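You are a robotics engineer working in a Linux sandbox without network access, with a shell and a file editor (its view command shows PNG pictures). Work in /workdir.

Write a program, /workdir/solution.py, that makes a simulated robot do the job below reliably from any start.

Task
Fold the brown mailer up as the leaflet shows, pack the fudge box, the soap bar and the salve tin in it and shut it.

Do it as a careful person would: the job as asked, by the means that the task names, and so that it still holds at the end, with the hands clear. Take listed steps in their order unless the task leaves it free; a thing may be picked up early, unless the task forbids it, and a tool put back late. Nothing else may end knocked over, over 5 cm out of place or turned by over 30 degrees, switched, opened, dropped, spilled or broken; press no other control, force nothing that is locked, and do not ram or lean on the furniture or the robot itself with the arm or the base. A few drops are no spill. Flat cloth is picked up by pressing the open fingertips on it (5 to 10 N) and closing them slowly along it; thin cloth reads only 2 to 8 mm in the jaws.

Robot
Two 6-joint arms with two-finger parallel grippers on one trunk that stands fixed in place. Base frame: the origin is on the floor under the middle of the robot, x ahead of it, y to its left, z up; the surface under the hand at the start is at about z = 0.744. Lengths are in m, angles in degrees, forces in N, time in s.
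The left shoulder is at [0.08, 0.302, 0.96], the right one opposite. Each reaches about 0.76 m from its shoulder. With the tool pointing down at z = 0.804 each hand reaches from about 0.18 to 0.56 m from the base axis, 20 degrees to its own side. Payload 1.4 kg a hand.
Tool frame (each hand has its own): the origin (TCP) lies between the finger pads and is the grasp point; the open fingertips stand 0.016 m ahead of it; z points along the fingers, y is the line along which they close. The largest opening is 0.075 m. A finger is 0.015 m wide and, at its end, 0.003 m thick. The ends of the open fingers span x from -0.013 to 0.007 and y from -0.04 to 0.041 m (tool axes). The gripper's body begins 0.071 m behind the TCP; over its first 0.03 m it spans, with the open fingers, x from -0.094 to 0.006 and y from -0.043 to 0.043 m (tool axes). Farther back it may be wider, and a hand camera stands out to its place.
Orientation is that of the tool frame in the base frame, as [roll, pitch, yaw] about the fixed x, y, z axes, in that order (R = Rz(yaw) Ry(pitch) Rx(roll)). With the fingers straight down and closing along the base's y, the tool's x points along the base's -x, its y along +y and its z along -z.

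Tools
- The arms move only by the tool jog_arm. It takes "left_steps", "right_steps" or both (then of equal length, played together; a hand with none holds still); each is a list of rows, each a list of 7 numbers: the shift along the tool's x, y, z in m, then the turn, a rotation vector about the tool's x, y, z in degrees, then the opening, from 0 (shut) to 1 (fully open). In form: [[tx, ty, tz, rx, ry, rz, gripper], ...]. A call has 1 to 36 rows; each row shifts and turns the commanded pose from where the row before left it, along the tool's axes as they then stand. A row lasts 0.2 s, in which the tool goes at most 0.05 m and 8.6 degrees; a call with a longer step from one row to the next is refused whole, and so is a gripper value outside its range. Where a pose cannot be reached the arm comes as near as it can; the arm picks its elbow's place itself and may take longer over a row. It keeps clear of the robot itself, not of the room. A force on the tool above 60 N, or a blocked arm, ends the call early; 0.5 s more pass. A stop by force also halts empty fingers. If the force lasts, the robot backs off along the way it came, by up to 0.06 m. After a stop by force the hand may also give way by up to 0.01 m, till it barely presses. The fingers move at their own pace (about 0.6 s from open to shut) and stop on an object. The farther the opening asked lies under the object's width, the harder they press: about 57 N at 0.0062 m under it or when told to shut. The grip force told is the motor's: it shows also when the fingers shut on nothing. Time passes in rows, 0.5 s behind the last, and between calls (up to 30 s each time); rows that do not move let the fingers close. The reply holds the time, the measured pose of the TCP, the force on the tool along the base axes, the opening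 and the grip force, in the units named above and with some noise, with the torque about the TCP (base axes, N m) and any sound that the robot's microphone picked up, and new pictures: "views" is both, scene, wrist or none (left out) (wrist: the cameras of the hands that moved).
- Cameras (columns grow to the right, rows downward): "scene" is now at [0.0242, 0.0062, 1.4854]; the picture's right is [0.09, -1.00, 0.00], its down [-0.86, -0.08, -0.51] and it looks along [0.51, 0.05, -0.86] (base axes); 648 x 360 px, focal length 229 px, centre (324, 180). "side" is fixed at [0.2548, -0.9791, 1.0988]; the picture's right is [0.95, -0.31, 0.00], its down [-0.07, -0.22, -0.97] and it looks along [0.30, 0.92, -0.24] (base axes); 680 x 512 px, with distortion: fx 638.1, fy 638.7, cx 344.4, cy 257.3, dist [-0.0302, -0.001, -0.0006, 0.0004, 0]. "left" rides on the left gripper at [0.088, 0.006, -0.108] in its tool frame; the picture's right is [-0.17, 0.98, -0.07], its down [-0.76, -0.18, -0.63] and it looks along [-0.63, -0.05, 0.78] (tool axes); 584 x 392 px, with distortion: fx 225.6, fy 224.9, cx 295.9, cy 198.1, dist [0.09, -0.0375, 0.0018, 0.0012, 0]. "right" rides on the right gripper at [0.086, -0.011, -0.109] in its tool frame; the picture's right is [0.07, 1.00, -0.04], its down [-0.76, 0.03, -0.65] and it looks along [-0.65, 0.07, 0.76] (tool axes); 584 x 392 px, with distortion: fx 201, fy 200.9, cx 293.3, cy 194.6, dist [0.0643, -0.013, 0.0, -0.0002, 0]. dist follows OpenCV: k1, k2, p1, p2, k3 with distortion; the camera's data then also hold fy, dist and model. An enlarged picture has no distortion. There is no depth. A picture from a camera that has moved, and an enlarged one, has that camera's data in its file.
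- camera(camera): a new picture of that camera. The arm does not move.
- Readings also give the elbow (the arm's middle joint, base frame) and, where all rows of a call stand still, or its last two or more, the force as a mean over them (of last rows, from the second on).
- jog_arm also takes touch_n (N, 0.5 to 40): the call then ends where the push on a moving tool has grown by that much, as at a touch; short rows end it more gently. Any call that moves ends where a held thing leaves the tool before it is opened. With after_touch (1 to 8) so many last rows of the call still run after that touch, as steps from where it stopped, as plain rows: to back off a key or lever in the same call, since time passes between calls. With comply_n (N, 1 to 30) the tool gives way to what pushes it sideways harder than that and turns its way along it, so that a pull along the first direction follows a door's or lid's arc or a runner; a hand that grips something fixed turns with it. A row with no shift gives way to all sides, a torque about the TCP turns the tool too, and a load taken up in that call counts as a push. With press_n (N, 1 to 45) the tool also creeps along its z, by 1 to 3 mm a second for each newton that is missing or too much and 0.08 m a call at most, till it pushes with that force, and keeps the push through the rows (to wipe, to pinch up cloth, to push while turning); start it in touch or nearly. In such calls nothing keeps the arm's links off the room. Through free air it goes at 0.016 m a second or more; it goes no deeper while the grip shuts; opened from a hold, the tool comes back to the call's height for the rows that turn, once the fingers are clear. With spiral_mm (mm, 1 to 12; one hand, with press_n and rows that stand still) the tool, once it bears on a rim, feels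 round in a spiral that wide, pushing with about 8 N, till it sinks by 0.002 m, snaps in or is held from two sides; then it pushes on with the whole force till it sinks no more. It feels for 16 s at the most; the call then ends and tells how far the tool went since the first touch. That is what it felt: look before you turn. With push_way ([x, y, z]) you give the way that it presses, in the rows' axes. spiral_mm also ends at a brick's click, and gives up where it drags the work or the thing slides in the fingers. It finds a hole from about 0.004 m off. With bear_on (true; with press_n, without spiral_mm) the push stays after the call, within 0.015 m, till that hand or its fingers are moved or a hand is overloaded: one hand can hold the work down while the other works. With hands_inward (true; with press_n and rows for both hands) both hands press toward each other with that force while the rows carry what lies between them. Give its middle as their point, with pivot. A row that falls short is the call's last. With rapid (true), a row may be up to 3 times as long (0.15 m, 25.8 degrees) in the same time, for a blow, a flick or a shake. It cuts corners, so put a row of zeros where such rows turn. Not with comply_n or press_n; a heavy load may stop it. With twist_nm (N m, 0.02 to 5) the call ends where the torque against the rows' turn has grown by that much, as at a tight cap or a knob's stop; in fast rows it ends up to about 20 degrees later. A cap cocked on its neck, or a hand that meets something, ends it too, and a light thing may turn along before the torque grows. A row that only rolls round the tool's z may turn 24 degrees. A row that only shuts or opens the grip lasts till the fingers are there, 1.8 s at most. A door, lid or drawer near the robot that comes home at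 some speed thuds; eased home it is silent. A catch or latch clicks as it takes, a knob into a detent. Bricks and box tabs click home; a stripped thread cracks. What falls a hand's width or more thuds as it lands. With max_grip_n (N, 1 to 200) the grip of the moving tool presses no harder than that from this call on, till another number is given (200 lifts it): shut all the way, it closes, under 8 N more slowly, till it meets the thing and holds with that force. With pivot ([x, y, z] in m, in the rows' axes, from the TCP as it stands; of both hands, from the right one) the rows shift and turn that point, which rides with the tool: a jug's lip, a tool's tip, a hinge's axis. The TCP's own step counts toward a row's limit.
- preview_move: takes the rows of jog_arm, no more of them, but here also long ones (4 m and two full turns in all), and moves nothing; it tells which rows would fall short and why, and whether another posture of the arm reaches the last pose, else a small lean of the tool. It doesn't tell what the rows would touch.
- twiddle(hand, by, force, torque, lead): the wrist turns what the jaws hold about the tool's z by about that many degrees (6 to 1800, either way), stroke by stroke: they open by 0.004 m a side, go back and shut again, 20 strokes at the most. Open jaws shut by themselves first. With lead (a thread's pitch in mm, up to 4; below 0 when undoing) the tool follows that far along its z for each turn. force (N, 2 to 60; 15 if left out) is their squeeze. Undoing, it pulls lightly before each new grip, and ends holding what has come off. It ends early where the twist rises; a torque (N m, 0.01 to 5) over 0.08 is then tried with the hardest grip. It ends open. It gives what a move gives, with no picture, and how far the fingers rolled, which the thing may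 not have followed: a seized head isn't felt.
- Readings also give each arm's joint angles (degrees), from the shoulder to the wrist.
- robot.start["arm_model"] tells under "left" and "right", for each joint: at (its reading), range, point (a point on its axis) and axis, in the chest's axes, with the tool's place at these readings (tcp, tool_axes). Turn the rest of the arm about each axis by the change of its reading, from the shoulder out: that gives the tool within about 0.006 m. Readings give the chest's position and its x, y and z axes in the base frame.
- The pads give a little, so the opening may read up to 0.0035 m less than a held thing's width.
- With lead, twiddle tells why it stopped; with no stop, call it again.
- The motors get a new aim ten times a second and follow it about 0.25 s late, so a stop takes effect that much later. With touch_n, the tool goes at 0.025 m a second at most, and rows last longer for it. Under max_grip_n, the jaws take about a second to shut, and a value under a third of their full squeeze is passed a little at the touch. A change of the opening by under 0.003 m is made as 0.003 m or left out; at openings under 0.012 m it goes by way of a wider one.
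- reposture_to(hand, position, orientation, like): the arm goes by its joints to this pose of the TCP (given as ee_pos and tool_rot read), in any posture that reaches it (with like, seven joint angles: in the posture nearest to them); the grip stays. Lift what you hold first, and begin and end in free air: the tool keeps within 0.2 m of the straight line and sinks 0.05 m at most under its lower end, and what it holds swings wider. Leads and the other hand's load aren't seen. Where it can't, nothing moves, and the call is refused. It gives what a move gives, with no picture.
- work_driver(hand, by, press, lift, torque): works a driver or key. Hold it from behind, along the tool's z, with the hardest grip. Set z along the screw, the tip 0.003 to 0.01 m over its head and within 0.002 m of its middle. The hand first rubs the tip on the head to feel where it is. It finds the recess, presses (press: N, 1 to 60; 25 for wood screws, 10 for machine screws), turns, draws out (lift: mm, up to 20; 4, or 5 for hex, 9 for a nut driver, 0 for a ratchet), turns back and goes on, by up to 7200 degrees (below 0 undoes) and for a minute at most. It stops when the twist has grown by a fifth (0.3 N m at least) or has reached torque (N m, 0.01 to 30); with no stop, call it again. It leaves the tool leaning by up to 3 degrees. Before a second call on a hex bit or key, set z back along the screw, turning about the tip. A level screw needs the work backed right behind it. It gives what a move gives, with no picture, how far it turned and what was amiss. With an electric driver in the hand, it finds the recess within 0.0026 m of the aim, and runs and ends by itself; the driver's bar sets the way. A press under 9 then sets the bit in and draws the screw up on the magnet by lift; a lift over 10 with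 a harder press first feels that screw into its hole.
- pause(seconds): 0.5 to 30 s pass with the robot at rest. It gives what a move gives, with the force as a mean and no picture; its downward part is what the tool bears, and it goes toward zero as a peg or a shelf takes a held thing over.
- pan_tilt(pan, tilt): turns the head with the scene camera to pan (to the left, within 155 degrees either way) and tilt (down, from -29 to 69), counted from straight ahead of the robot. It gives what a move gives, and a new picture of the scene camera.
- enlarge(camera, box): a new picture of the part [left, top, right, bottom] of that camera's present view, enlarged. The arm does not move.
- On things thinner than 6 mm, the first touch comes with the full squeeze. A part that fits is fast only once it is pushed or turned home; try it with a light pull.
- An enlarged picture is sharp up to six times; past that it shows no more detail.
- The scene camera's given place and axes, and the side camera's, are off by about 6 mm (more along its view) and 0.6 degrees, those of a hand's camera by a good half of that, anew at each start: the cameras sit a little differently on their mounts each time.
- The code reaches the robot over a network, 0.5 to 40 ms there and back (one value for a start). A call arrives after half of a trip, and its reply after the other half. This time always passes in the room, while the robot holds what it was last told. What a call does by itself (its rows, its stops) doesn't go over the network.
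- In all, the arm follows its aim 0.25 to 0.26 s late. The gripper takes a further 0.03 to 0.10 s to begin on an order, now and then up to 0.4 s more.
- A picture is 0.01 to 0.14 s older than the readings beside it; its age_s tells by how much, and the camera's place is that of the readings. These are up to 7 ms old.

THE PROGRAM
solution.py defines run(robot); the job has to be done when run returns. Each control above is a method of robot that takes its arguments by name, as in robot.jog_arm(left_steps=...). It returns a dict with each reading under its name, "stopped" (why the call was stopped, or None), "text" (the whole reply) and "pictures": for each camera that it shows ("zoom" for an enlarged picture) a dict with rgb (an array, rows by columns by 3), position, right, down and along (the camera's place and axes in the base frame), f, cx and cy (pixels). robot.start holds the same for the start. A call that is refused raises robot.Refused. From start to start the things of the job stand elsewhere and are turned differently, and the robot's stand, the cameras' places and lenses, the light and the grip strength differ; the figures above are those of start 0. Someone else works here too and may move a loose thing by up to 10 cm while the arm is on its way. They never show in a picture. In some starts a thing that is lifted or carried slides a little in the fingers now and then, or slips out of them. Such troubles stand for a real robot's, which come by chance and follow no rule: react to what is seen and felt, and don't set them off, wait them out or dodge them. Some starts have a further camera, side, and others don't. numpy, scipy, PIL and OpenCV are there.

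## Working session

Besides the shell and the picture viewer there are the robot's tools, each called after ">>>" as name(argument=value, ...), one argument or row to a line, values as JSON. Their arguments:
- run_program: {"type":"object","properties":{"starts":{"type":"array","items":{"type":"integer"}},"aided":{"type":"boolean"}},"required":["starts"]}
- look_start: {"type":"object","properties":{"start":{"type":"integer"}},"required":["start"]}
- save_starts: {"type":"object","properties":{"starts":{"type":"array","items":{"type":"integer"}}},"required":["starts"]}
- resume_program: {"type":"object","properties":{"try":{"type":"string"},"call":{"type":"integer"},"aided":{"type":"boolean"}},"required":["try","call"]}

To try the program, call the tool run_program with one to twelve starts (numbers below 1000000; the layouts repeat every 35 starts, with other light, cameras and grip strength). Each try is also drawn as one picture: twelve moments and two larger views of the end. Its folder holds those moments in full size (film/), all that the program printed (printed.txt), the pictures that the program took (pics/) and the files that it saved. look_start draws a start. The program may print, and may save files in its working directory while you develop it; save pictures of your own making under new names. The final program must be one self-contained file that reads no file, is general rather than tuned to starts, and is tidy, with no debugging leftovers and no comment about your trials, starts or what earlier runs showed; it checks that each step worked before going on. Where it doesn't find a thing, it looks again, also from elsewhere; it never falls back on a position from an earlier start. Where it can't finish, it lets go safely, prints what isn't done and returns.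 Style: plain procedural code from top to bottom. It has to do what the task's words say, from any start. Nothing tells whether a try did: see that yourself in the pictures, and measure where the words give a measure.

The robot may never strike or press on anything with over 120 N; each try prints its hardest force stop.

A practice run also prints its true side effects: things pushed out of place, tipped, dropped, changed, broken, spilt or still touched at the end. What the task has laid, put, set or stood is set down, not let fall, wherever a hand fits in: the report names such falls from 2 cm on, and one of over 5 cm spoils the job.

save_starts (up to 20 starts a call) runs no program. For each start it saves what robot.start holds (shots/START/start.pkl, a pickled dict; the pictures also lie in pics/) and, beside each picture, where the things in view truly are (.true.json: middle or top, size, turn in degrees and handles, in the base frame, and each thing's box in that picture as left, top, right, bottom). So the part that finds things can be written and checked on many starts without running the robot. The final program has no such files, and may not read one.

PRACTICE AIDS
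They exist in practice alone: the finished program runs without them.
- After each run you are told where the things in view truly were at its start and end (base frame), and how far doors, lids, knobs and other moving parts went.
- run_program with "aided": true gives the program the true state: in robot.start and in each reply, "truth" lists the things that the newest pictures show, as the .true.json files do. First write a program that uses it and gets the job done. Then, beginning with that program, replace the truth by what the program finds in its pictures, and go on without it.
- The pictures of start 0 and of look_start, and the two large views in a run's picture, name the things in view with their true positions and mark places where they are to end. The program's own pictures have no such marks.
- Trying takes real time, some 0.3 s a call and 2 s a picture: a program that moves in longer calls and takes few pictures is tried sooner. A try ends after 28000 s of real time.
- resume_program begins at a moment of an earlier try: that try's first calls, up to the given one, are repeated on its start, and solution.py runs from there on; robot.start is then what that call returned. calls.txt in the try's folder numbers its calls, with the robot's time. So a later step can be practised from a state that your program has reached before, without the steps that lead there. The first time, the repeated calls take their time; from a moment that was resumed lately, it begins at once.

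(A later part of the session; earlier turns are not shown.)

```bash
cd /workdir && cat src/b_observe.py src/c_items.py
```

```text
# ---------------------------------------------------------------- seeing how far the mailer is folded

JOINTS = [name for name in PANELS if name != 'floor' and 'tab' not in name]
OUTLINES = np.array([np.resize(panel['outline'], (10, 3)) for panel in PANELS.values()])
OUTWARD = np.array([np.resize(unit(np.cross(np.roll(panel['outline'], -1, 0) - panel['outline'], Z)), (10, 3))
                    for panel in PANELS.values()])
SLABS = np.concatenate([OUTLINES - 0.001 * Z, OUTLINES + 0.001 * Z], 1)
OWNERS = np.array([list(PANELS).index(name) for name in EDGE_OWNERS])


def arm_mask(picture, camera):
    """Where the arms may hide things in a picture."""
    mask = np.zeros(picture['rgb'].shape[:2], np.uint8)
    for hand in HANDS:
        frames = [state[hand]['base'] @ T for T in links(hand, true_angles(hand, tool_pose(hand)))]
        elbow, knuckle, wrist = (T[:3, 3] for T in frames[2:5])
        body, lens, *tips = carry(frames[-1], np.r_[mm((-44, 0, -75), (95, 0, -115)), TIP + np.outer((-0.5, 0.5), Y) * opening(hand)])
        for a, b, radii in ((elbow, knuckle, (70, 58)), (knuckle, wrist, (58, 58)), (wrist, body, (55, 68)),
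                            (knuckle, carry(frames[3], mm(70, 0, -74)), (45, 48)), (body, lens, (20, 25)),
                            (body, tips[0], (55, 12)), (body, tips[1], (55, 12))):
            for point, radius in zip(np.linspace(a, b, 9), np.linspace(*radii, 9) / 1000):
                depth = carry(inverse(camera), point)[2]
                if depth > 0.2:
                    cv2.circle(mask, [int(v) for v in pixels(picture, camera, point)], int(picture['f'] * radius / depth), 1, -1)
    return mask > 0


def cue_maps(picture, camera):
    """For each pixel, how much it looks like card, and how much like a cut edge of it."""
    rgb, hidden = balanced(picture['rgb']), arm_mask(picture, camera)
    card = np.clip((warmth(cv2.GaussianBlur(rgb, (0, 0), 0.8)) - 0.1) / 0.08, -1, 1)
    card = np.clip(2 * cv2.GaussianBlur(card, (0, 0), 1.8) + 0.55, -1, 1)
    card = np.where(card > 0, card, card * ~hidden * np.clip(rgb.max(2) / 20, 0, 1))
    light = np.log(rgb[..., 0] + 12)
    rough = cv2.GaussianBlur(np.abs(cv2.GaussianBlur(light, (0, 0), 0.7) - cv2.GaussianBlur(light, (0, 0), 2)), (0, 0), 1.5)
    beside_arm = cv2.dilate((hidden & (cv2.blur(card, (5, 5)) < 0.2)).astype(np.uint8), np.ones((13, 13))) > 0
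    return card, np.where(beside_arm, 0, np.tanh(rough / 0.12) - 0.45).astype(np.float32)


def covered(picture, camera, poses):
    """The pixels of a picture that panels with these poses cover."""
    mask = np.zeros(picture['rgb'].shape[:2], np.uint8)
    for corners in 16 * pixels(picture, camera, [carry(poses[name], slab) for name, slab in zip(PANELS, SLABS)]):
        cv2.fillConvexPoly(mask, cv2.convexHull(corners.astype(np.int32)), 1, shift=4)
    return mask > 0


def edges_in_view(camera, poses):
    """Points along the cut edges of panels with these poses, and how fully a camera sees the cut at each."""
    stack = np.array([poses[name] for name in PANELS])
    R, origins, lens = stack[:, :3, :3], stack[:, None, :3, 3], camera[:3, 3]
    points = (R[OWNERS] @ EDGE_POINTS[..., None])[..., 0] + origins[OWNERS, 0]
    facing = ((R[OWNERS] @ EDGE_OUTWARD[..., None])[..., 0] * unit(lens - points)).sum(1)
    points, facing = points[facing > 0], facing[facing > 0]
    start, end = (points - origins) @ R - CARD / 2 * Z, (lens - origins) @ R - CARD / 2 * Z
    share = start[..., 2:] / (start[..., 2:] - end[..., 2:])
    beyond = (start + share * (end - start)) @ OUTWARD.transpose(0, 2, 1) - (OUTLINES * OUTWARD).sum(2)[:, None]
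    hidden = ((share[..., 0] > 0.002) & (beyond < 0.001).all(2)).any(0)
    return points, np.minimum(2 * facing, 1) * ~hidden


def climb(score, values, moves, steps):
    """Step along the moves for as long as that raises the score, in ever smaller steps."""
    best = score(values)
    for step in steps:
        before = -np.inf
        while best > before + 5:
            before = best
            for change in (sign * step * move for move in moves for sign in (1, -1)):
                while (tried := score(values + change)) > best:
                    best, values = tried, values + change
    return values


def fit_mailer(picture, camera, expected):
    """The pose and the folds that best cover the card in a picture and meet its cut edges, and how well they do."""
    card, cut = cue_maps(picture, camera)
    old = np.array([0, 0, 0] + [state['folds'][name] for name in JOINTS])
    hoped = np.array([0, 0, 0] + [expected.get(name, state['folds'][name]) for name in JOINTS])
    firmness = np.array([1, 1, 2] + [(1.5 if name in expected else 6) * (5 if name == 'lid' else 1) for name in JOINTS])
    moves = {name: move for name, move in zip(['x', 'y', 'yaw'] + JOINTS, np.eye(len(old))) if name not in state['locked']}

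    def shape(v):
        return state['mailer'] @ pose(mm(v[0], v[1], 0), turn(Z, v[2] / 2)), dict(zip(JOINTS, v[3:]))

    def score(v):
        poses = panel_poses(*shape(v))
        points, shown = edges_in_view(camera, poses)
        edges = cv2.remap(cut, pixels(picture, camera, points)[None].astype(np.float32), None, cv2.INTER_LINEAR)[0]
        under_table = sum(min(0, angle) for name, angle in zip(JOINTS, v[3:]) if PANELS[name]['parent'] == 'floor')
        return card[covered(picture, camera, poses)].sum() + 12 * edges @ shown + 50 * under_table - firmness @ np.hypot(v - hoped, 2)

    values = max((climb(score, v, list(moves.values())[:3], (32, 12, 4, 1.5)) for v in (old, hoped)), key=score)
    for move in [move for name, move in moves.items() if name in expected] * 2:
        low, high = sorted((old @ move, hoped @ move))
        values = max([values] + [values + move * (a - values @ move) for a in np.arange(low - 20, high + 21, 4)], key=score)
    paired = [moves['back wall'] - 1.5 * moves['lid'] + 0.5 * moves['tuck'], moves['lid'] - 2 * moves['tuck'],
              moves['y'] + 0.4 * moves['back wall'] - moves['front wall']]
    place, folds = shape(climb(score, values, list(moves.values()) + paired, (8, 4, 2, 1, 0.5)))
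    return place, folds, np.mean(card[covered(picture, camera, panel_poses(place, folds))] > -0.5)


def observe(expected):
    """See where the mailer is and how it is folded, after a step that should have set the expected folds."""
    for radius in (0.22, 0.3, 0.22):
        scene_picture()
        state['mailer'], state['folds'], match = fit_mailer(*close_up(on(0, 30, 60), radius), expected)
        if match > 0.93:
            return
        expected = {**state['folds'], **expected}
    require(False, 'the mailer is not as it should be')


# ---------------------------------------------------------------- finding the goods

CELL = 0.005
TALL = 0.02
GOODS = {   # usual length and width; hue, greenness and lightness as in tint_doubt(), and how much these vary
    'fudge box': {'size': (0.09, 0.042), 'tint': (0.45, 0.0, 0.95), 'spread': (0.22, 0.06, 0.3)},
    'soap bar': {'size': (0.07, 0.045), 'tint': (0.5, 0.22, 0.55), 'spread': (0.2, 0.09, 0.3)},
    'salve tin': {'size': (0.052, 0.052), 'tint': (1.6, 0.25, 0.7), 'spread': (0.6, 0.2, 0.35)},
}


def disc(radius, hole=0):
    far = np.hypot(*np.mgrid[-radius:radius + 1, -radius:radius + 1])
    return ((far <= radius) & (far >= hole)).astype(np.uint8)


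def averaged(image, stencil):
    return cv2.filter2D(image.astype(np.float32), -1, stencil / stencil.sum())


def bluish(rgb):
    return (warmth(rgb) < -0.025) & (rgb[..., 2] - rgb[..., 0] > 6)


def tints(rgb, table):
    """Red over blue against the table's, green over both, and lightness against the table's."""
    own, relative = np.log(rgb + 4), np.log((rgb + 4) / (table + 4))
    return np.stack([relative @ (1, 0, -1), own @ (-0.6, 1, -0.4), relative[..., 1]], -1)


def tint_doubt(name, rgb, table):
    return (((tints(rgb, table) - GOODS[name]['tint']) / GOODS[name]['spread']) ** 2).sum(-1)


def item_corners(name, place, size):
    angles = np.arange(0, 360, 20)
    ring = np.c_[cos(angles), sin(angles)] if name == 'salve tin' else np.array([(1, 1), (-1, 1), (-1, -1), (1, -1)])
    return carry(place, [(*corner, z) for corner in ring * size / 2 for z in (0, -0.8 * TALL)])


def fit_item(name, picture, camera, rough):
    """The pose of an item's top and its size, from its outline against the table, and the doubt about them."""
    camera, angles, middle = inverse(rough) @ camera, np.arange(0, 360, 5), np.zeros(3)
    lens = camera[:3, 3]
    blur = max(0.001, 0.5 * np.linalg.norm(lens) / picture['f'])
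    for _ in range(3):
        rays = middle + np.c_[cos(angles), sin(angles), 0 * angles][:, None] * np.arange(0, 0.08, 0.0007)[:, None]
        rgb = colours_at(picture, pixels(picture, camera, rays))
        if not bluish(rgb[:, 75:]).any():
            return {'doubt': np.inf}
        table, colour = np.median(rgb[:, 75:][bluish(rgb[:, 75:])], 0), rgb[:, :20].mean((0, 1))
        limits = np.clip(tints(colour, table) * (0.5, 0, 0.65), (0.15, 9, 0.33), (0.6, 9, 9))
        bare = averaged((tints(rgb, table) < limits).all(-1) | (rgb[..., 1] < 0.3 * table[1]), np.ones((1, 9))) > 0.5
        rim = rays[np.arange(len(rays)), bare.argmax(1)][bare.any(1) & ~bare[:, 0]]
        if len(rim) < 30:
            return {'doubt': np.inf}
        middle = (np.percentile(rim, 8, 0) + np.percentile(rim, 92, 0)) / 2

    def shape(v):
        return nudge([v[0], v[1], 0, 0, 0, v[2]]), np.array(GOODS[name]['size']) * (1 + np.clip(v[3], -0.3, 0.3))

    def outside(v, points):
        corners = item_corners(name, *shape(v))
        flat = (lens + (corners - lens) * lens[2] / (lens[2] - corners[:, 2:]))[:, :2]
        hull = flat[cv2.convexHull(flat.astype(np.float32), returnPoints=False).ravel()]
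        outward = unit((np.roll(hull, -1, 0) - hull) @ [[0, -1], [1, 0]])
        return (points[..., :2] @ outward.T - (hull * outward).sum(1)).max(-1)

    def misses(v):
        return np.r_[outside(v, rim) / blur - 0.4, 20 * v[3]]

    fit = min((least_squares(misses, (*middle[:2], yaw, 0), loss='cauchy', x_scale=(0.01, 0.01, 0.3, 0.1), ftol=1e-3,
                             max_nfev=30) for yaw in (0, 0.8, 1.6, 2.4)), key=lambda fit: fit.cost)
    goes_on = np.abs(np.log((rgb[np.abs(outside(fit.x, rays) - 0.008) < 0.003] + 4) / (colour + 4))).max(1) < 0.22
    return {'name': name, 'pose': rough @ shape(fit.x)[0], 'size': shape(fit.x)[1],
            'doubt': tint_doubt(name, colour, table) + (len(angles) - (np.abs(fit.fun) < 2).sum()) / 4
            + (fit.x[3] / 0.1) ** 2 + 60 * goes_on.sum() / (len(goes_on) + 1)}


def see_item(name, picture, camera, region, enlarge=False):
    """Try the places in a region that have an item's colour and the table round them; None if it is at none."""
    grid = table_grid(CELL) + TALL * Z
    rgb = colours_at(picture, pixels(picture, camera, grid))
    weight = bluish(rgb)[..., None] + np.full(3, 0.001)
    table = averaged(rgb * weight, disc(20, 10)) / averaged(weight, disc(20, 10))
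    bare = bluish(rgb) & (tints(rgb, table) < (0.25, 9, 0.45)).all(-1)
    ringed = averaged(bare, disc(14, 10))
    doubt = tint_doubt(name, averaged(rgb, disc(3)), table) + 40 * averaged(bare, disc(4))
    doubt = np.where(region & (ringed > 0.3), doubt + 30 * np.maximum(0.8 - ringed, 0) ** 2, np.inf)
    best = {'doubt': 13}
    for _ in range(6):
        if doubt.min() > 20 or best['doubt'] < 5:
            break
        spot = grid[np.unravel_index(doubt.argmin(), doubt.shape)]
        doubt[np.linalg.norm(grid - spot, axis=2) < 0.04] = np.inf
        view = close_up(spot, 0.11) if enlarge else (picture, camera)
        fit = min((fit_item(kind, *view, pose(spot)) for kind in GOODS), key=lambda fit: fit['doubt'])
        if fit['doubt'] < best['doubt'] and fit['name'] == name:
            best = fit
    return best if 'pose' in best else None


def distance_to(point):
    return np.linalg.norm(table_grid(CELL)[..., :2] - point[:2], axis=2)


def look_up(chart, points):
    """The values of a chart of the table at points."""
    cells = np.clip(np.round((np.asarray(points)[..., :2] + (0, 0.9)) / CELL).astype(int), 0, np.array(state[chart].shape) - 1)
    return state[chart][cells[..., 0], cells[..., 1]]


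def chart_table():
    """Chart how far inside the table's edge each place lies, and how far from the leaflet and the wall."""
    picture, camera = scene_picture()
    grid = table_grid(CELL)
    rgb = cv2.blur(colours_at(picture, pixels(picture, camera, grid)), (3, 3))
    blank = np.any([within(name, carry(inverse(state['mailer']), grid), 0.012) for name in PANELS], 0)
    usual = np.median(rgb[(distance_to(on(0, 60, 0)) < 0.3) & bluish(rgb)], 0)
    blue = ((warmth(rgb) < 0.45 * warmth(usual)) & (rgb[..., 2] > 0.3 * usual[2])).astype(np.uint8)
    _, parts, sizes, _ = cv2.connectedComponentsWithStats(cv2.morphologyEx(blue, cv2.MORPH_OPEN, disc(4)))
    blue = ((parts > 0) & (sizes[parts, cv2.CC_STAT_AREA] > 1500)).astype(np.uint8)
    top = cv2.fillConvexPoly(0 * blue, cv2.convexHull(cv2.findNonZero(blue)), 1)
    blocked = ((blue == 0) & ~blank & (top.cumsum(0) > 16)).astype(np.uint8)
    parts = cv2.connectedComponents(cv2.morphologyEx(blocked, cv2.MORPH_OPEN, disc(3)))[1]
    blocked = (parts > 0) & np.isin(parts, parts[-1])
    state.update(inside=CELL * cv2.distanceTransform(top, cv2.DIST_L2, 5),
                 room=CELL * cv2.distanceTransform((~blocked).astype(np.uint8), cv2.DIST_L2, 5))


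def find_item(name):
    """Look for an item with the scene camera, and if it isn't seen, with the hands' cameras."""
    region = cv2.dilate(state['inside'], disc(14)) > 0
    park()
    item = see_item(name, *scene_picture(), region, enlarge=True)
    for hand, x, y in [(hand, x, y) for hand in HANDS for x, y in ((0.33, 0.45), (0.33, 0.2), (0.48, 0.3))]:
        if item is None:
            T = tool_at((x, SIDE[hand] * y, state['table'] + 0.2), axes((2.5 * (x - 0.33), 0, -1), x=-X))
            move({hand: swing(hand, T, state['table'] + 0.18)}, speed=0.35, spin=80, wait=0.4, views='wrist')
            item = see_item(name, *hand_camera(hand), region & (state['room'] > 0))
            park()
    require(item is not None, f'the {name} cannot be found')
    state['goods'][name] = item
```

```bash
cd /workdir && cat src/d_lay.py
```

```text
# ---------------------------------------------------------------- laying the blank square before the robot

def on(x, y, z):
    """A place on the mailer, in mm, as a point in the room."""
    return carry(state['mailer'], mm(x, y, z))


def raised(T, height):
    return pose(mm(0, 0, height)) @ T


def aside(hand, T):
    """A tool pose, moved out to the hand's own side of the work and turned as the arm turns."""
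    tip, foot = carry(T, TIP), (0.06, 0.3 * SIDE[hand], 0)
    out = np.array([np.clip(tip[0], 0.35, 0.42), SIDE[hand] * max(0.28, SIDE[hand] * tip[1]), tip[2]])
    return tool_at(out, turn(Z, heading(out - foot) - heading(tip - foot)) @ T[:3, :3])


def travel(targets, floor=110, gap=None):
    """Take hands to their poses. They turn beside the work, so many mm over the table, and come in from there."""
    paths = {}
    for hand, T in targets.items():
        start = aside(hand, state[hand]['aim']['pose'])
        paths[hand] = [stop(start)] + swing(hand, aside(hand, T), state['table'] + floor / 1000, gap, start) + [stop(T)]
    move(paths, speed=0.35, spin=80)


def stand_by(*hands):
    """Hands wait beside the work, out of the scene camera's view of it."""
    move({hand: [stop(aside(hand, state[hand]['aim']['pose']))] for hand in hands}, speed=0.35)


def lift_off(*hands):
    """Hands stop pressing, where they have got to, and rise."""
    move({hand: [stop(tool_pose(hand)), stop(raised(tool_pose(hand), 95))] for hand in hands}, speed=0.12)


def can_go(hand, T, margin=6):
    """Whether the arm gets to a tool pose, and the hand keeps off the leaflet there, which leans back."""
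    corners = carry(T, HAND_CORNERS)
    corners[:, 0] -= 0.3 * (corners[:, 2] - state['table'])
    return look_up('room', corners).min() > 0.012 and leeway(hand, T) > margin


def grip_pose(place, pitch, roll=0):
    """The tool pose that grips an item across its width, the fingers pitched toward its x."""
    R = place[:3, :3] @ turn(X, roll) @ axes((sin(pitch), 0, -cos(pitch)), x=-X)
    return tool_at(carry(place, mm(0, 0, -6.5)), R, TIP - mm(0, 0, 8))


def choose_grip(name, place, pitches):
    """The best hand, turn of the item's pose, pitch and roll for gripping it there; None if it is out of reach."""
    others = [item_corners(other, item['pose'], item['size']) for other, item in state['goods'].items() if other != name]
    turns = range(0, 360, 20) if name == 'salve tin' else (0, 180, 12, -12, 168, 192)
    hand, options = 'left' if place[1, 3] > 0 else 'right', []
    for yaw, pitch, roll in [(yaw, pitch, roll) for yaw in turns for pitch in pitches for roll in (0, 10, -10)]:
        T = grip_pose(place @ pose(axes=turn(Z, yaw)), pitch, roll)
        if can_go(hand, T, 5) and can_go(hand, raised(T, 60), 5):
            fingers = carry(T, mm(*[(x, y, z) for y in (-42, 42) for x, z in ((4, -5), (-3, 16), (-25, 0))]))
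            crowded = sum(cv2.pointPolygonTest(cv2.convexHull(np.float32(corners[:, :2])), tuple(point[:2]), True) > -0.004
                          for corners in others for point in fingers)
            askew = (roll != 0) + (name != 'salve tin' and yaw % 180 != 0)
            options.append((20 * crowded + 25 * askew + abs(pitch - 15) / 4 - min(leeway(hand, T), 30), yaw, pitch, roll))
    return (hand, *min(options)[1:]) if options else None


def fly(hand, T, gap=None, **options):
    """Take a hand over the table to a pose beside the mailer."""
    return move({hand: swing(hand, T, state['table'] + 0.055, gap)}, speed=0.25, spin=70, **options)


def pick_up(name, pitches):
    """Grip an item and raise it. Returns the hand, the item's pose and the grip's; None if that didn't work."""
    for _ in range(4):
        place = state['goods'][name]['pose']
        choice = choose_grip(name, place, pitches)
        if choice is None:
            return None
        hand, yaw, pitch, roll = choice
        place = place @ pose(axes=turn(Z, yaw))
        fly(hand, raised(grip_pose(place, pitch, roll), 55), 75, wait=0.6, views='wrist')
        item = see_item(name, *hand_camera(hand), distance_to(place[:, 3]) < 0.15)
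        if item is None:
            return None
        state['goods'][name] = item
        turned = wrap(2 * heading(place[:3, :3].T @ item['pose'][:3, 0])) / 2 * (name != 'salve tin')
        if np.linalg.norm(offset(place, item['pose'])[0]) < 0.02 and abs(turned) < 12:
            break
    else:
        return None
    place = pose(item['pose'][:3, 3], turn(Z, turned + wrap(2 * yaw) / 2 * (name != 'salve tin')) @ place[:3, :3])
    grip = grip_pose(place, pitch, roll)
    move({hand: [stop(raised(grip, 40), min(75, 1000 * item['size'][1] + 22)), stop(raised(grip, 8)), stop(grip)]}, speed=0.1)
    move({hand: [stop(grip, 0)]}, wait=1.4, max_grip_n=10)
    width = opening(hand)
    state['carrying'] = (hand, grip) if abs(width - item['size'][1]) < 0.008 else None
    if state['carrying'] and move({hand: [stop(raised(grip, 10)), stop(raised(grip, 40))]}, speed=0.08):
        if abs(opening(hand) - width) < 0.003:
            item['size'] = item['size'] * (width + 0.001) / item['size'][1]
            return hand, place, grip
    open_and_rise(hand, 75)
    return None


def open_and_rise(hand, gap, height=60):
    state['carrying'] = None
    T = state[hand]['aim']['pose']
    move({hand: [stop(T, gap)] * 4 + [stop(raised(T, 10)), stop(raised(T, height))]}, speed=0.12, max_grip_n=200)


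def set_down(hand, T, height=60):
    """Lower what the hand carries till it stands, and let go. False if it slipped out before."""
    held = move({hand: [stop(raised(T, up)) for up in (14, 8, 4, 1, -2)]}, speed=0.1)
    open_and_rise(hand, 1000 * opening(hand) + 9, height)
    return held


HUB = np.array([0.396, 0.036])     # where the middle of the blank lies while it is turned
ANY_PITCH, PACKING_PITCH = (0, 15, 32, 45), (35,)


def elbow_room(points):
    """How far the middle of an item lies from where it would be in the way of the folding."""
    behind_tuck = carry(wall_place(), mm(10, 325, 0))[:2]
    return np.minimum(np.linalg.norm(points[..., :2] - HUB, axis=-1) - 0.33,
                      np.linalg.norm(points[..., :2] - behind_tuck, axis=-1) - 0.115)


def free_places(name, side):
    """Poses on the table, near ones first, where an item is out of the way and easy to take again."""
    grid = table_grid(CELL) + TALL * Z
    needs = [state['inside'] - 0.075, state['room'] - 0.06, side * grid[..., 1] - 0.1]
    needs += [distance_to(item['pose'][:, 3]) - 0.115 for other, item in state['goods'].items() if other != name]
    wishes = [2 * elbow_room(grid), elbow_room(grid) - 0.04, state['room'] - 0.12, distance_to(on(0, 60, 0)) - 0.32,
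              grid[..., 0] - 0.3, 0.56 - grid[..., 0]]
    cost = distance_to(state['goods'][name]['pose'][:, 3]) - 200 * np.minimum(needs, 0).sum(0) - 8 * np.minimum(wishes, 0).sum(0)
    spots = grid[::3, ::3].reshape(-1, 3)[cost[::3, ::3].argsort(None)[:12]]
    return [pose(spot, turn(Z, yaw)) for spot in spots for yaw in (0, 20, -20, 40, -40, 60, -60, 90, -90)]


def put_aside(name):
    """Move an item to where it is out of the way and can be gripped as the packing needs."""
    taken = pick_up(name, ANY_PITCH)
    if taken is not None:
        hand, place, grip = taken
        for spot in free_places(name, SIDE[hand]) + [pose(place[:3, 3])]:
            goal = spot @ pose(axes=place[:3, :3])
            T = goal @ inverse(place) @ grip
            if can_go(hand, T) and can_go(hand, raised(T, 60)) and any(
                    can_go(hand, grip_pose(goal @ pose(axes=turn(Z, yaw)), PACKING_PITCH[0]), 15) for yaw in (0, 180)):
                break
        if fly(hand, raised(T, 40)):
            set_down(hand, T)
        else:
            open_and_rise(hand, 75)
    find_item(name)


def clear_table():
    """Find the goods, and move those aside that lie where the mailer is folded."""
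    for name in GOODS:
        find_item(name)
    for name in sorted(GOODS, key=lambda name: -abs(state['goods'][name]['pose'][1, 3])):
        for _ in range(4):
            if elbow_room(state['goods'][name]['pose'][:3, 3]) < 0:
                put_aside(name)


MIDDLE = mm(0, 60, 0)      # the flat blank's centre of friction
SPREAD = 0.141             # how far from there the friction acts, in the mean


def edge_pushes():
    """Pushes on the blank's straight edges: the fingertip's place, the edge's outward direction, the push's way."""
    roomy = ~np.any([within(name, EDGE_POINTS + 0.016 * EDGE_OUTWARD, 0.012) for name in PANELS], 0)
    straight = np.all([np.any([within(name, EDGE_POINTS + s * np.cross(Z, EDGE_OUTWARD), 0.002) for name in PANELS], 0)
                       for s in (-0.013, 0.013)], 0)
    return [((EDGE_POINTS[i] + 0.004 * EDGE_OUTWARD[i]) * (1, 1, 0), EDGE_OUTWARD[i], turn(Z, slant) @ -EDGE_OUTWARD[i])
            for i in np.flatnonzero(roomy & straight)[::2] for slant in (-18, 0, 18)]


def pushed(point, push, far):
    """How the blank moves, in its own frame, when a fingertip pushes a point of it so far."""
    rate = np.cross(point - MIDDLE, push)[2] / SPREAD ** 2 + 1e-6
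    pivot = MIDDLE + np.cross(Z, push) / rate
    return about(pivot, Z, np.degrees(np.sign(rate) * far / np.linalg.norm(point - pivot)))


def glides(hand, T, ahead):
    """Whether fingertips that bear on the table slide that way, and don't dig in as the soft joints give."""
    frames = links(hand, true_angles(hand, T))
    up, drag = (torques(hand, frames, carry(frames[-1], TIP), force) for force in (Z, ahead))
    return (up * (up - 2.6 * drag) / STIFFNESS).sum() > 0


def pushing_poses(track):
    """A hand and its tool poses that take the shut fingertips along a track on the table; None if none does."""
    for hand in sorted(HANDS, key=lambda hand: -SIDE[hand] * track[:, 1].mean()):
        outs = (track - (0.06, 0.3 * SIDE[hand], 0)) * (1, 1, 0)
        for roll, least in ((85, 5), (45, 0), (0, 0), (85, -15), (45, -12), (105, 50)):
            tilts = np.clip(250 * (np.linalg.norm(outs, axis=1) + 0.044 * cos(roll) - 0.47), least, 55)
            poses = [tool_at(point, axes(out * sin(tilt) - Z * cos(tilt), x=-out) @ turn(Z, -SIDE[hand] * roll))
                     for point, out, tilt in zip(track, unit(outs), tilts)]
            if (SIDE[hand] * track[:, 1] > -0.03).all() and all(
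                    glides(hand, T, ahead) and can_go(hand, T, 8) and can_go(hand, raised(T, 60), 8)
                    for T, ahead in zip(poses, unit(np.gradient(track, axis=0)))):
                return hand, poses
    return None


def plan_push(goal):
    """The push that brings the blank nearest to a pose, as a hand and its tool poses; None if none helps."""
    def cost(place):
        far = np.linalg.norm(carry(place, MIDDLE) - carry(goal, MIDDLE))
        return np.hypot(far + 5 * far ** 2, 0.005 * wrap(heading(place[:, 0]) - heading(goal[:, 0]))) + 5 * far ** 2

    def safety(place):
        outline = carry(place, EDGE_POINTS[::3])
        return min(look_up('room', outline).min() - 0.025, look_up('inside', carry(place, MIDDLE)) - 0.08,
                   outline[:, 0].min() - 0.15, 0)

    start = state['mailer']
    options = [(cost(start @ pushed(point, push, far)) + 0.1 * far, point, outward, push, far)
               for point, outward, push in edge_pushes() for far in (0.012, 0.022, 0.035, 0.05, 0.07, 0.1, 0.13, 0.17, 0.21)]
    for after, point, outward, push, far in sorted(options, key=lambda option: option[0]):
        if after > cost(start):
            break
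        places = [start @ pushed(point, push, u) for u in np.linspace(0, far, 2 + int(far / 0.03))]
        track = np.array([carry(start, point + 0.012 * outward)] + [carry(place, point) for place in places])
        apart = min(np.linalg.norm(track - item['pose'][:3, 3], axis=1).min() for item in state['goods'].values())
        if apart > 0.08 and look_up('inside', track).min() > 0.015 and min(map(safety, places)) > safety(start) - 0.004:
            found = pushing_poses(track)
            if found is not None:
                state['expected'] = places[-1]
                return found
    return None


def push_blank(hand, poses):
    """Shut fingertips land on the table beside the blank and slide along their poses, unless they stick."""
    ways = unit(np.gradient([carry(T, TIP) for T in poses], axis=0))
    path = [stop(raised(T, -1), force=1.1 * ahead - 1.2 * Z) for T, ahead in zip(poses, ways)]
    travel({hand: raised(poses[0], 55)}, floor=55, gap=0)
    move({hand: [stop(raised(poses[0], up)) for up in (14, 6, 1, -3, -5)] + path[1:3]}, speed=0.1)
    for i in range(3, len(path), 2):
        if np.linalg.norm(lag(hand)) < 0.018:
            move({hand: path[i:i + 2]}, speed=0.1)
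    back = pose(-0.005 * ways[-1]) @ tool_pose(hand)
    move({hand: [stop(back, force=-Z), stop(raised(back, 5)), stop(raised(back, 70))]}, speed=0.15)
    stand_by(hand)


def wall_place():
    """Where the mailer lies while its front and back walls are folded: side on, a flap toward each hand."""
    return pose((*HUB, state['table']), turn(Z, -14)) @ pose(-MIDDLE)


def box_place(x=0.41, yaw=-90):
    """Where the mailer stands from then on: its front toward the robot."""
    return pose((x, 0, state['table']), turn(Z, yaw))


def astray(goal):
    """How far the mailer is from a pose, where 1 is a centimetre or three degrees."""
    shift, spin = np.linalg.norm(offset(state['mailer'] @ pose(MIDDLE), goal @ pose(MIDDLE)), axis=1)
    return max(shift / 0.01, np.degrees(spin) / 3)


def lay_square():
    """Push the flat blank, stroke by stroke, to where its front and back walls are folded."""
    for stroke in range(30):
        locate_blank()
        plan = plan_push(wall_place()) if astray(wall_place()) > 1 + stroke / 30 else None
        if plan is None:
            break
        push_blank(*plan)
    require(astray(wall_place()) < 2.5, 'the flat mailer cannot be laid square')
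```

```bash
cd /workdir && cat src/e_walls.py src/f_sides.py
```

```text
# ---------------------------------------------------------------- folding

CREASE = 1.15   # the moment that folds a crease, N m for each metre of it


def way(x, y, z):
    """A direction in the mailer's frame, as one in the room."""
    return state['mailer'][:3, :3] @ (x, y, z)


def leaning(across, along, camera):
    """Tool axes: the fingers point down, but by so many degrees toward the mailer's x and y."""
    return axes(way(sin(across), cos(across) * sin(along), -cos(across) * cos(along)), x=way(*camera, 0))


def crease_frame(name, along):
    """A frame on a crease of the floor: x points along the flat flap, away from the floor, and z up."""
    panel = PANELS[name]
    return state['mailer'] @ pose(panel['crease'] + np.abs(panel['axis']) * along / 1000, axes(Z, y=-panel['axis']))


def polar(radius, angle, behind=0.0):
    """In a crease's frame, the point so far out on a flap that is folded by the angle, and so far behind it."""
    return np.array([radius * cos(angle) + behind * sin(angle), 0, radius * sin(angle) - behind * cos(angle)])


def backed(T, far):
    """A tool pose, drawn back along the fingers by so many mm."""
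    return T @ pose(mm(0, 0, -far))


def press_on(hand, T, newtons, gap=0, floor=85):
    """Hold the mailer down with the fingertips."""
    travel({hand: backed(T, floor / -T[2, 2])}, floor=floor, gap=gap)
    move({hand: [stop(backed(T, 12)), stop(backed(T, 3)), stop(T), stop(T, force=4 * T[:3, 2]),
                 stop(T, force=3 * T[:3, 2] - 4 * Z), stop(T, force=-newtons * Z)]}, speed=0.15)


def let_go(*hands):
    """Hands stop pressing, draw back and stand by."""
    aims = {hand: state[hand]['aim'] for hand in hands}
    move({hand: [dict(aim, force=0.15 * aim['force']), stop(aim['pose']), stop(backed(aim['pose'], 90))]
          for hand, aim in aims.items()}, speed=0.15)
    stand_by(*hands)


def work(hand, path, **options):
    """One hand goes through its stops while the other, which holds the mailer, braces against its push."""
    hold = state[OTHER[hand]]['aim']
    return move({hand: path, OTHER[hand]: [dict(hold, force=hold['force'] * Z - 0.75 * s['force'] * (1, 1, 0))
                                           for s in path]}, **options)


def felt(hand):
    """Where the working part of a hand is, with the links bent by the force that it exerts."""
    aim, q = state[hand]['aim'], true_angles(hand, tool_pose(hand))
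    frames = links(hand, q)
    bent = FLEX * np.degrees(torques(hand, frames, carry(frames[-1], aim['part']), aim['force']) / STIFFNESS)
    return carry(state[hand]['base'] @ links(hand, q - bent)[-1], aim['part'])


def lag(hand):
    """The way from where the working part of a hand is to where it should be."""
    return carry(state[hand]['aim']['pose'], state[hand]['aim']['part']) - felt(hand)


def steer(hand, path, size):
    """Work along a path a few stops at a time, and each time push by as much more as the hand lags."""
    extra = np.zeros(3)
    for i in range(0, len(path), size):
        work(hand, [dict(s, force=s['force'] + extra) for s in path[i:i + size]])
        extra = np.clip(extra + 110 * lag(hand), -4, 4)


def pad(R, toward, gap):
    """The end of the pad of that finger which lies toward a direction."""
    return TIP + mm(0, np.sign(R[:, 1] @ toward) * gap / 2, 0)


def pushed_to(hand, frame):
    """The angle of a flap that the hand is pushing, and how many mm from its crease."""
    x, _, z = carry(inverse(frame), felt(hand))
    return np.degrees(np.arctan2(z, x)), 1000 * np.hypot(x, z)


def lift_flap(hand, flap, top, tool):
    """Start a flat flap's fold: a fingertip is pushed against its cut edge and takes it along by friction."""
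    frame, length = flap['frame'], flap['reach'](0)
    need = 1000 * flap['moment'] / length
    push = 2.5 + 2 * need

    def touch(place, force=(0, 0, 0), angle=0):
        R = tool(angle)
        part = pad(R, frame[:3, 0], 75)
        return stop(tool_at(carry(frame, mm(*place)), R, part), 75, frame[:3, :3] @ force, part)

    def arc(angle, along, across, tilt):
        return touch(polar(length, angle, 1.5), polar(-along, angle, -across), tilt)

    above = touch((length + 16, 0, 50))
    travel({hand: above['pose']}, floor=50, gap=75)
    for _ in range(4):
        move({hand: [above] + [touch((length + 16, 0, z)) for z in (12, 5, 1, -3, -6)]}, speed=0.1)
        work(hand, [touch((length + 16 - 6 * f, 0, -1.5), (-f, 0, -4)) for f in (1, 2)]
             + [touch((length, 0, -1.5), (-f, 0, -5)) for f in np.linspace(3, push, 5)]
             + [arc(a, push, need * a / 9, a) for a in (0, 5)])
        aim, reached, radius = 5, 0, pushed_to(hand, frame)[1]
        while reached < top - 5 and aim < top + 35 and radius > length - 15:
            steps = np.arange(1.25 * (top - reached), 0, -7)[::-1]
            work(hand, [arc(aim + a, push, need, reached + 0.7 * a) for a in steps], wait=0.6)
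            aim, (reached, radius) = aim + steps[-1], pushed_to(hand, frame)
            where(hand, f'{aim:.0f} {reached:.0f}')
        if radius > length - 15 and reached < top + 30:
            work(hand, [arc(aim - u * (aim - 0.6 * reached), push * (1 - u), need * (1 - u), top) for u in (0.25, 0.5, 0.75, 1)]
                 + [touch(polar(length, 0.6 * reached, 1.5) + (15, 0, 0), angle=top)])
            return True
        work(hand, [stop(raised(tool_pose(hand), 40))])
    return False


def push_flap(flap, angle, load=1.0, clear=0.0):
    """The stop at which shut fingers, reaching behind a flap's edge, hold it folded by the angle."""
    frame, depth, R = flap['frame'], flap['depth'], flap['tool'](angle)
    tilt = np.degrees(np.arctan2(-R[:, 2] @ frame[:3, 0], -R[2, 2]))
    up = depth if angle + tilt < 98 else 0
    part = pad(R, -frame[:3, 0], 4 + 0.3 * up) - mm(0, 0, up)
    radius = flap['reach'](angle) - depth + up
    need = load * 1000 * flap['moment'] / radius
    slant = max(85 - angle - tilt, np.interp(angle, (95, 120, 145, 165), (0, 22, 22, 3)))
    return dict(stop(tool_at(carry(frame, mm(*polar(radius, angle, 1.5) + clear * X)), R, part), 0,
                frame[:3, :3] @ polar(-need * sin(slant) / cos(slant), angle, -need), part), folds={flap['name']: angle})


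def scoop_flap(hand, flap, top, now=12):
    """Shut fingers go down beside a flap that stands off the table, get under its edge and push it over."""
    low = max(np.degrees((flap['depth'] + 1.5) / flap['reach'](0)), now - 15)
    beside = push_flap(flap, low, 0, 14)
    move({hand: [stop(raised(beside['pose'], 38))]})
    set_gap(hand, 0)
    move({hand: [stop(raised(beside['pose'], 8)), beside, beside, push_flap(flap, low, 0)]})
    work(hand, [push_flap(flap, a, np.clip((a - now + 12) / 30, 0, 1)) for a in np.arange(top, low, -6)[::-1]])


def crush_wall(hand, wall, top):
    """Press a wall down to an angle and keep it there a while, so that it springs back no farther than upright."""
    load, kept = 2.4, 0
    work(hand, [push_flap(wall, a, np.interp(a, (134, 150), (1.1, load))) for a in np.linspace(136, top, 6)])
    for _ in range(20):
        short = top - pushed_to(hand, wall['frame'])[0]
        load, kept = np.clip(load + np.clip(0.15 * short, -1, 0.6), 1.5, 8.5), kept + (short < 2.5)
        if kept <= 5:
            work(hand, [push_flap(wall, top, load)], wait=0.4)
    some('front','back','lid','tuck')
    work(hand, [push_flap({**wall, 'reach': lambda a: wall['reach'](top)}, a, np.interp(a, (90, 135, 160), (0, 0.6, 2)))
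                for a in range(top - 5, 62, -5)])


def fold_front_wall():
    for _ in range(5):
        now = state['folds']['front wall']
        if now > 84:
            return
        wall = {'name': 'front wall', 'frame': crease_frame('front wall', 20), 'moment': 0.25, 'depth': 14,
                'reach': lambda a: 64.6, 'tool': lambda a: leaning(0, np.interp(a, (90, 150), (30, 15)), (-1, 0))}
        press_on('left', tool_at(on(10, 30, 3), leaning(0, -45, (-1, 0))), 26)
        travel({'right': tool_at(on(20, -120, 70), wall['tool'](0))}, floor=60)
        if now > 11 or lift_flap('right', wall, 42, lambda a: leaning(0, np.clip(a, 6, 30), (-1, 0))):
            some('front wall')
            scoop_flap('right', wall, 130, max(now, 12))
            crush_wall('right', wall, 156)
        let_go(*HANDS)
        observe({'front wall': 93, 'left front ear': -40, 'right front ear': -40})
    require(False, 'the front wall does not stay up')


def raise_back_wall():
    """Flat fingers get under the tuck flap, bring the lid and the back wall up by it, and slide down to the wall."""
    frame = crease_frame('back wall', 0)
    x, _, z = 1000 * carry(inverse(frame) @ panel_poses(state['mailer'], state['folds'])['tuck'], mm(0, 296.7, 1.5))
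    edge, now = np.hypot(x, z), state['folds']['back wall']
    track = ((0, edge + 20), (1, edge - 8), (4, edge - 14), (9, edge - 24), (14, edge - 36), (20, edge - 43),
             (32, edge - 38), (90, edge - 38), (110, 160), (122, 110), (133, 54))
    wall = {'name': 'back wall', 'frame': frame, 'moment': 0.24, 'depth': 0, 'reach': lambda a: np.interp(a, *zip(*track)),
            'tool': lambda a: leaning(np.interp(a, (0, 40, 100, 135), (15, 35, 35, 8)),
                                      -np.interp(a, (1, 10, 30, 128, 150), (48, 58, 58, 22, 15)), (-1, 0))}
    angles = [a for a in (1, 4, 9, 14, *range(20, 99, 6), *range(103, 134, 3)) if a > now - 14]
    first = push_flap(wall, angles[0], 0, 28)
    travel({'left': pose(way(0, 0.002 * max(0, now - 10), 0.04)) @ first['pose']}, floor=45)
    set_gap('left', 0)
    work('left', [first, first] + [push_flap(wall, a, np.clip((a - now) / 40, 0, 1)) for a in angles])
    crush_wall('left', wall, 155)


def fold_back_wall():
    for _ in range(6):
        if state['folds']['back wall'] > 84:
            return
        if astray(wall_place()) > 2.5:
            shift_mailer('right', wall_place())
        folds = state['folds']
        if 4 * folds['back wall'] + 3 * folds['lid'] + folds['tuck'] < 14:
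            press_on('right', tool_at(on(10, 150, 3), leaning(5, 40, (-1, 0))), 26, floor=90)
            lift_flap('left', {'frame': crease_frame('tuck', 0), 'reach': lambda a: 58.1, 'moment': 0.25}, 42,
                      lambda a: leaning(0, -np.clip(a, 6, 30), (-1, 0)))
            lift_off(*HANDS)
            stand_by(*HANDS)
            observe({'tuck': 20})
        press_on('right', tool_at(on(209, -15, 3), leaning(4, 23, (-0.18, -1))), 30, gap=38, floor=90)
        raise_back_wall()
        let_go(*HANDS)
        observe({'back wall': 90, 'left back ear': -20, 'right back ear': -20, 'lid': -2})
    require(False, 'the back wall does not stay up')


def shift_mailer(hand, goal):
    """Take the mailer by its standing front wall and slide it to a pose."""
    grip = panel_poses(np.eye(4), state['folds'])['front wall'] @ tool_at(mm(25, -103, 1.5), axes(Y, x=-X))
    travel({hand: backed(state['mailer'] @ grip, 50)}, floor=90, gap=30)
    move({hand: [stop(state['mailer'] @ grip)]}, speed=0.1)
    set_gap(hand, 0, max_grip_n=15)
    move({hand: [stop(between(state['mailer'], goal, u) @ grip) for u in np.linspace(0.2, 1, 5)]}, speed=0.1, spin=30)
    set_gap(hand, 30, max_grip_n=200)
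    move({hand: [stop(backed(goal @ grip, 50))]}, speed=0.1)
    state['mailer'] = goal
    stand_by(hand)
    observe({})


def behind(name, spot, angle, newtons, R, clear=0):
    """The stop at which shut fingertips, behind a spot of a flap, hold it folded by the angle."""
    P = panel_poses(state['mailer'], {**state['folds'], name: angle})[name]
    return dict(stop(tool_at(carry(P, mm(*spot, -3 - clear)), R), 0, newtons * P[:3, 2]), folds={name: angle})


def from_side(hand, forward, lean, roll):
    """Tool axes that lean out to the hand's side of the mailer, swung toward its front and rolled about the fingers."""
    out = way(ACROSS[hand] * cos(forward), -sin(forward), 0)
    z = -out * sin(lean) - Z * cos(lean)
    return turn(z, ACROSS[hand] * roll) @ axes(z, x=out)


def fold_ear(hand, end, top):
    s, name = ACROSS[hand], f'{hand} {end} ear'
    spot, now = (s * 140, ALONG[end] * 74), state['folds'].get(name, 0)
    stances = {'front': ((-20, 60, -3), (55, 46, 45), (64, 57, 3)), 'back': ((8, 16, 47), (55, 55, 52), (90, 87, 97))}[end]

    def at(angle, newtons=0.0, clear=0):
        return behind(name, spot, angle, newtons, from_side(hand, *[np.interp(angle, (-45, 45, 140), v) for v in stances]), clear)

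    first, last = at(now, clear=27), at(55)
    outside = pose(way(s * 0.045, 0, 0.01))
    travel({hand: pose(way(s * 0.04, 0, 0.04)) @ first['pose']}, floor=65, gap=0)
    work(hand, [stop(pose(way(s * 0.02, 0, 0.01)) @ first['pose']), first]
         + [at(a, 1.7 * min(1, (a - now) / 40)) for a in np.linspace(now, top, 18)], wait=4)
    some(hand + ' ' + end, 't wall', 'k wall')
    work(hand, [at(a) for a in np.linspace(top - 10, 55, 7)]
         + [stop(outside @ last['pose']), stop(raised(outside @ last['pose'], 50))])


def slide(hand, goal):
    """The hand that grips the front wall brings the mailer to a pose, and bears down on it there."""
    path = [stop(state[hand]['aim']['pose'])]
    if astray(goal) > 0.6:
        path += [stop(between(state['mailer'], goal, u) @ inverse(state['mailer']) @ path[0]['pose']) for u in (0.5, 1, 1)]
        state['mailer'] = goal
    move({hand: path + [dict(path[-1], force=-24 * Z)]}, speed=0.1, spin=30)
    observe({'front wall': 91})


def hold_front(hand):
    """Grip the front wall near one end, and hold it upright."""
    s = ACROSS[hand]
    upright = tool_at(on(s * 55, -58.5, 40), leaning(-s * 32, -1, (s, 0)))
    grip = pose(way(0, -0.05 * cos(state['folds']['front wall']), 0)) @ upright
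    travel({hand: backed(grip, 55)}, floor=85, gap=30)
    move({hand: [stop(backed(grip, 8)), stop(grip), stop(upright, 12)]}, speed=0.1, max_grip_n=40)
    set_gap(hand, 0)
    slide(hand, box_place())


def release(hand):
    grip = state[hand]['aim']['pose']
    move({hand: [stop(grip)]})
    set_gap(hand, 30, max_grip_n=200)
    move({hand: [stop(backed(grip, 20)), stop(backed(grip, 70))]}, speed=0.15)
    stand_by(*HANDS)
    observe({})


def right_back_wall(hand):
    """Nudge the back wall upright, by a wing of the lid."""
    s, R, now = ACROSS[hand], from_side(hand, 0, 55, 0), state['folds']['back wall']

    def at(angle, x=131):
        wing = panel_poses(state['mailer'], {**state['folds'], 'back wall': angle})['lid']
        return stop(tool_at(carry(wing, mm(s * x, 186, -6)), R))

    travel({hand: at(now - 11, 175)['pose']}, gap=0)
    work(hand, [at(a) for a in (now - 11, now - 2, 83, 85, 86.5, 87.5, 87.5, 87.5, 81)] + [at(79, 175)], speed=0.08)
    stand_by(hand)
    observe({'back wall': 87})


def set_ears(hand):
    """Fold in those ears of a side that stand out, the back one first, while the other hand holds the front wall."""
    for end, top in (('back', 152), ('front', 148)):
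        name = f'{hand} {end} ear'
        near_leaflet = name == 'right back ear' and look_up('room', carry(box_place(), mm(240, 0, 0))) < 0.2
        place = box_place(0.38, -98) if near_leaflet else box_place()
        for more in (0, 4, 8):
            if state['folds'][name] < 84:
                if astray(place) > 1.5:
                    slide(OTHER[hand], place)
                fold_ear(hand, end, top + more)
                stand_by(hand)
                observe({name: 87, 'back wall': state['folds']['back wall']})
        require(state['folds'][name] > 79, f'the {name} does not stay in')


def fold_ears():
    if astray(box_place()) > 8:
        shift_mailer('right', box_place(yaw=-70))
    for hand in ('right', 'left'):
        hold_front(OTHER[hand])
        set_ears(hand)
        release(OTHER[hand])


def raise_side(hand):
    s, name = ACROSS[hand], hand + ' outer wall'
    for _ in range(4):
        set_ears(hand)
        for _ in range(3):
            if state['folds']['back wall'] < 85:
                right_back_wall(hand)
        if sum(state['folds'][f'{hand} {part}'] for part in ('outer wall', 'wall top', 'inner wall')) < 12:
            lift_flap(hand, {'frame': crease_frame(hand + ' wall top', -31), 'reach': lambda a: 72.7, 'moment': 0.17}, 45,
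                      lambda a: leaning(-s * np.clip(a, 6, 25), np.interp(a, (3, 45), (4, 20)), (0, -1)))
        else:
            travel({hand: tool_at(on(s * 255, -3, 70), leaning(-s * 27, 31, (0, -1)))}, floor=70)
        some(hand)
        scoop_flap(hand, {'name': name, 'frame': crease_frame(name, -3), 'moment': 0.15, 'depth': 16,
                          'reach': lambda a: np.interp(a, (8, 26, 70, 100), (133, 121, 124, 128)),
                          'tool': lambda a: leaning(-s * np.interp(a, (50, 100), (27, 20)), 31, (0, -1))}, 100)
        place = state['mailer']
        observe({name: 88, hand + ' wall top': 15, hand + ' inner wall': 15})
        if state['folds'][name] > 60:
            state['mailer'] = place
            return
        let_go(hand)
        observe({joint: 75 * ('ear' in joint) for joint in JOINTS if hand in joint})
    require(False, f'the {name} does not come up')


def side_stop(hand, point, tilt, gap, force=(0, 0, 0), back=0):
    """The stop that puts the inner fingertip on a point, given in the frame of the side's floor crease."""
    frame, R = crease_frame(hand + ' outer wall', -3), leaning(-ACROSS[hand] * tilt, 31, (0, -1))
    part = pad(R, -frame[:3, 0], gap + back)
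    return stop(tool_at(carry(frame, mm(*point)), R, part), gap, frame[:3, :3] @ force, part)


def roll_side(hand):
    """One finger rolls the inner wall over the ears and down, while the other keeps the outer wall up."""
    path = []
    for fold in [*range(34, 131, 6), *range(134, 167, 4)]:
        point = polar(65, 90) + polar(6.9, np.interp(fold, (30, 130), (100, 155))) + polar(47, 90 + fold, 1.5)
        pull = np.interp(fold, (80, 125, 160), (0, 0.6, 0))
        path.append(side_stop(hand, point, np.interp(fold, (30, 90), (20, 0)),
                              np.interp(fold, (40, 75, 110, 130), (0, 66, 66, 6 - point[0])),
                              np.interp(fold, (20, 45), (1.5, 2.6)) * polar(pull, 90 + fold, -1),
                              np.interp(fold, (70, 110), (5, 0))))
    work(hand, path + [side_stop(hand, (-19, 0, 21), -a, 26 + a / 2, (3, 0, 0)) for a in (3, 7, 10)], wait=0.2)
    look(hand)
    work(hand, [side_stop(hand, (-5, 0, 23), -10, 0, (1, 0, 0))], wait=0.8, max_grip_n=40)
    look(hand)


def latch_side(hand):
    """Pinch the double wall and rock the hand, which drives the tabs into their slots."""
    before = state['clicks']
    for _ in range(3):
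        work(hand, [side_stop(hand, (-4, 0, 25), -a, 0, (a / 3, 0, -min(a, 8))) for a in (5, 0, 0, 3, 6, 9, 12, 14, 16)],
             wait=1)
        look(hand)
        if state['clicks'] > before:
            break
        work(hand, [side_stop(hand, (-8, 0, 23), -a, 12 + a * 0.7, (2, 0, 0)) for a in (16, 8, 0)])
    free = side_stop(hand, (-20, 0, 25), 0, 34)
    work(hand, [side_stop(hand, (-12, 0, 25), -14, 30), free, stop(backed(free['pose'], 85))], max_grip_n=200)
    require(state['clicks'] > before, f'the tabs of the {hand} wall did not click home')


def fold_sides():
    """Each side wall is raised, rolled over the ears and latched; a press on its top seats the tabs."""
    for hand in [hand for hand in HANDS if hand + ' wall top' not in state['locked']]:
        hold_front(OTHER[hand])
        raise_side(hand)
        roll_side(hand)
        latch_side(hand)
        state['locked'] += [name for name in JOINTS if hand in name and 'wing' not in name]
        state['folds'].update(dict.fromkeys(state['locked'], 90))
        release(OTHER[hand])
        some(hand)
        press_on(hand, tool_at(on(ACROSS[hand] * 90, -3, 68.5), leaning(0, 25, (ACROSS[hand], 0))), 22, floor=35)
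        call('pause', seconds=1)
        look(hand)
        let_go(hand)
        observe({})
```

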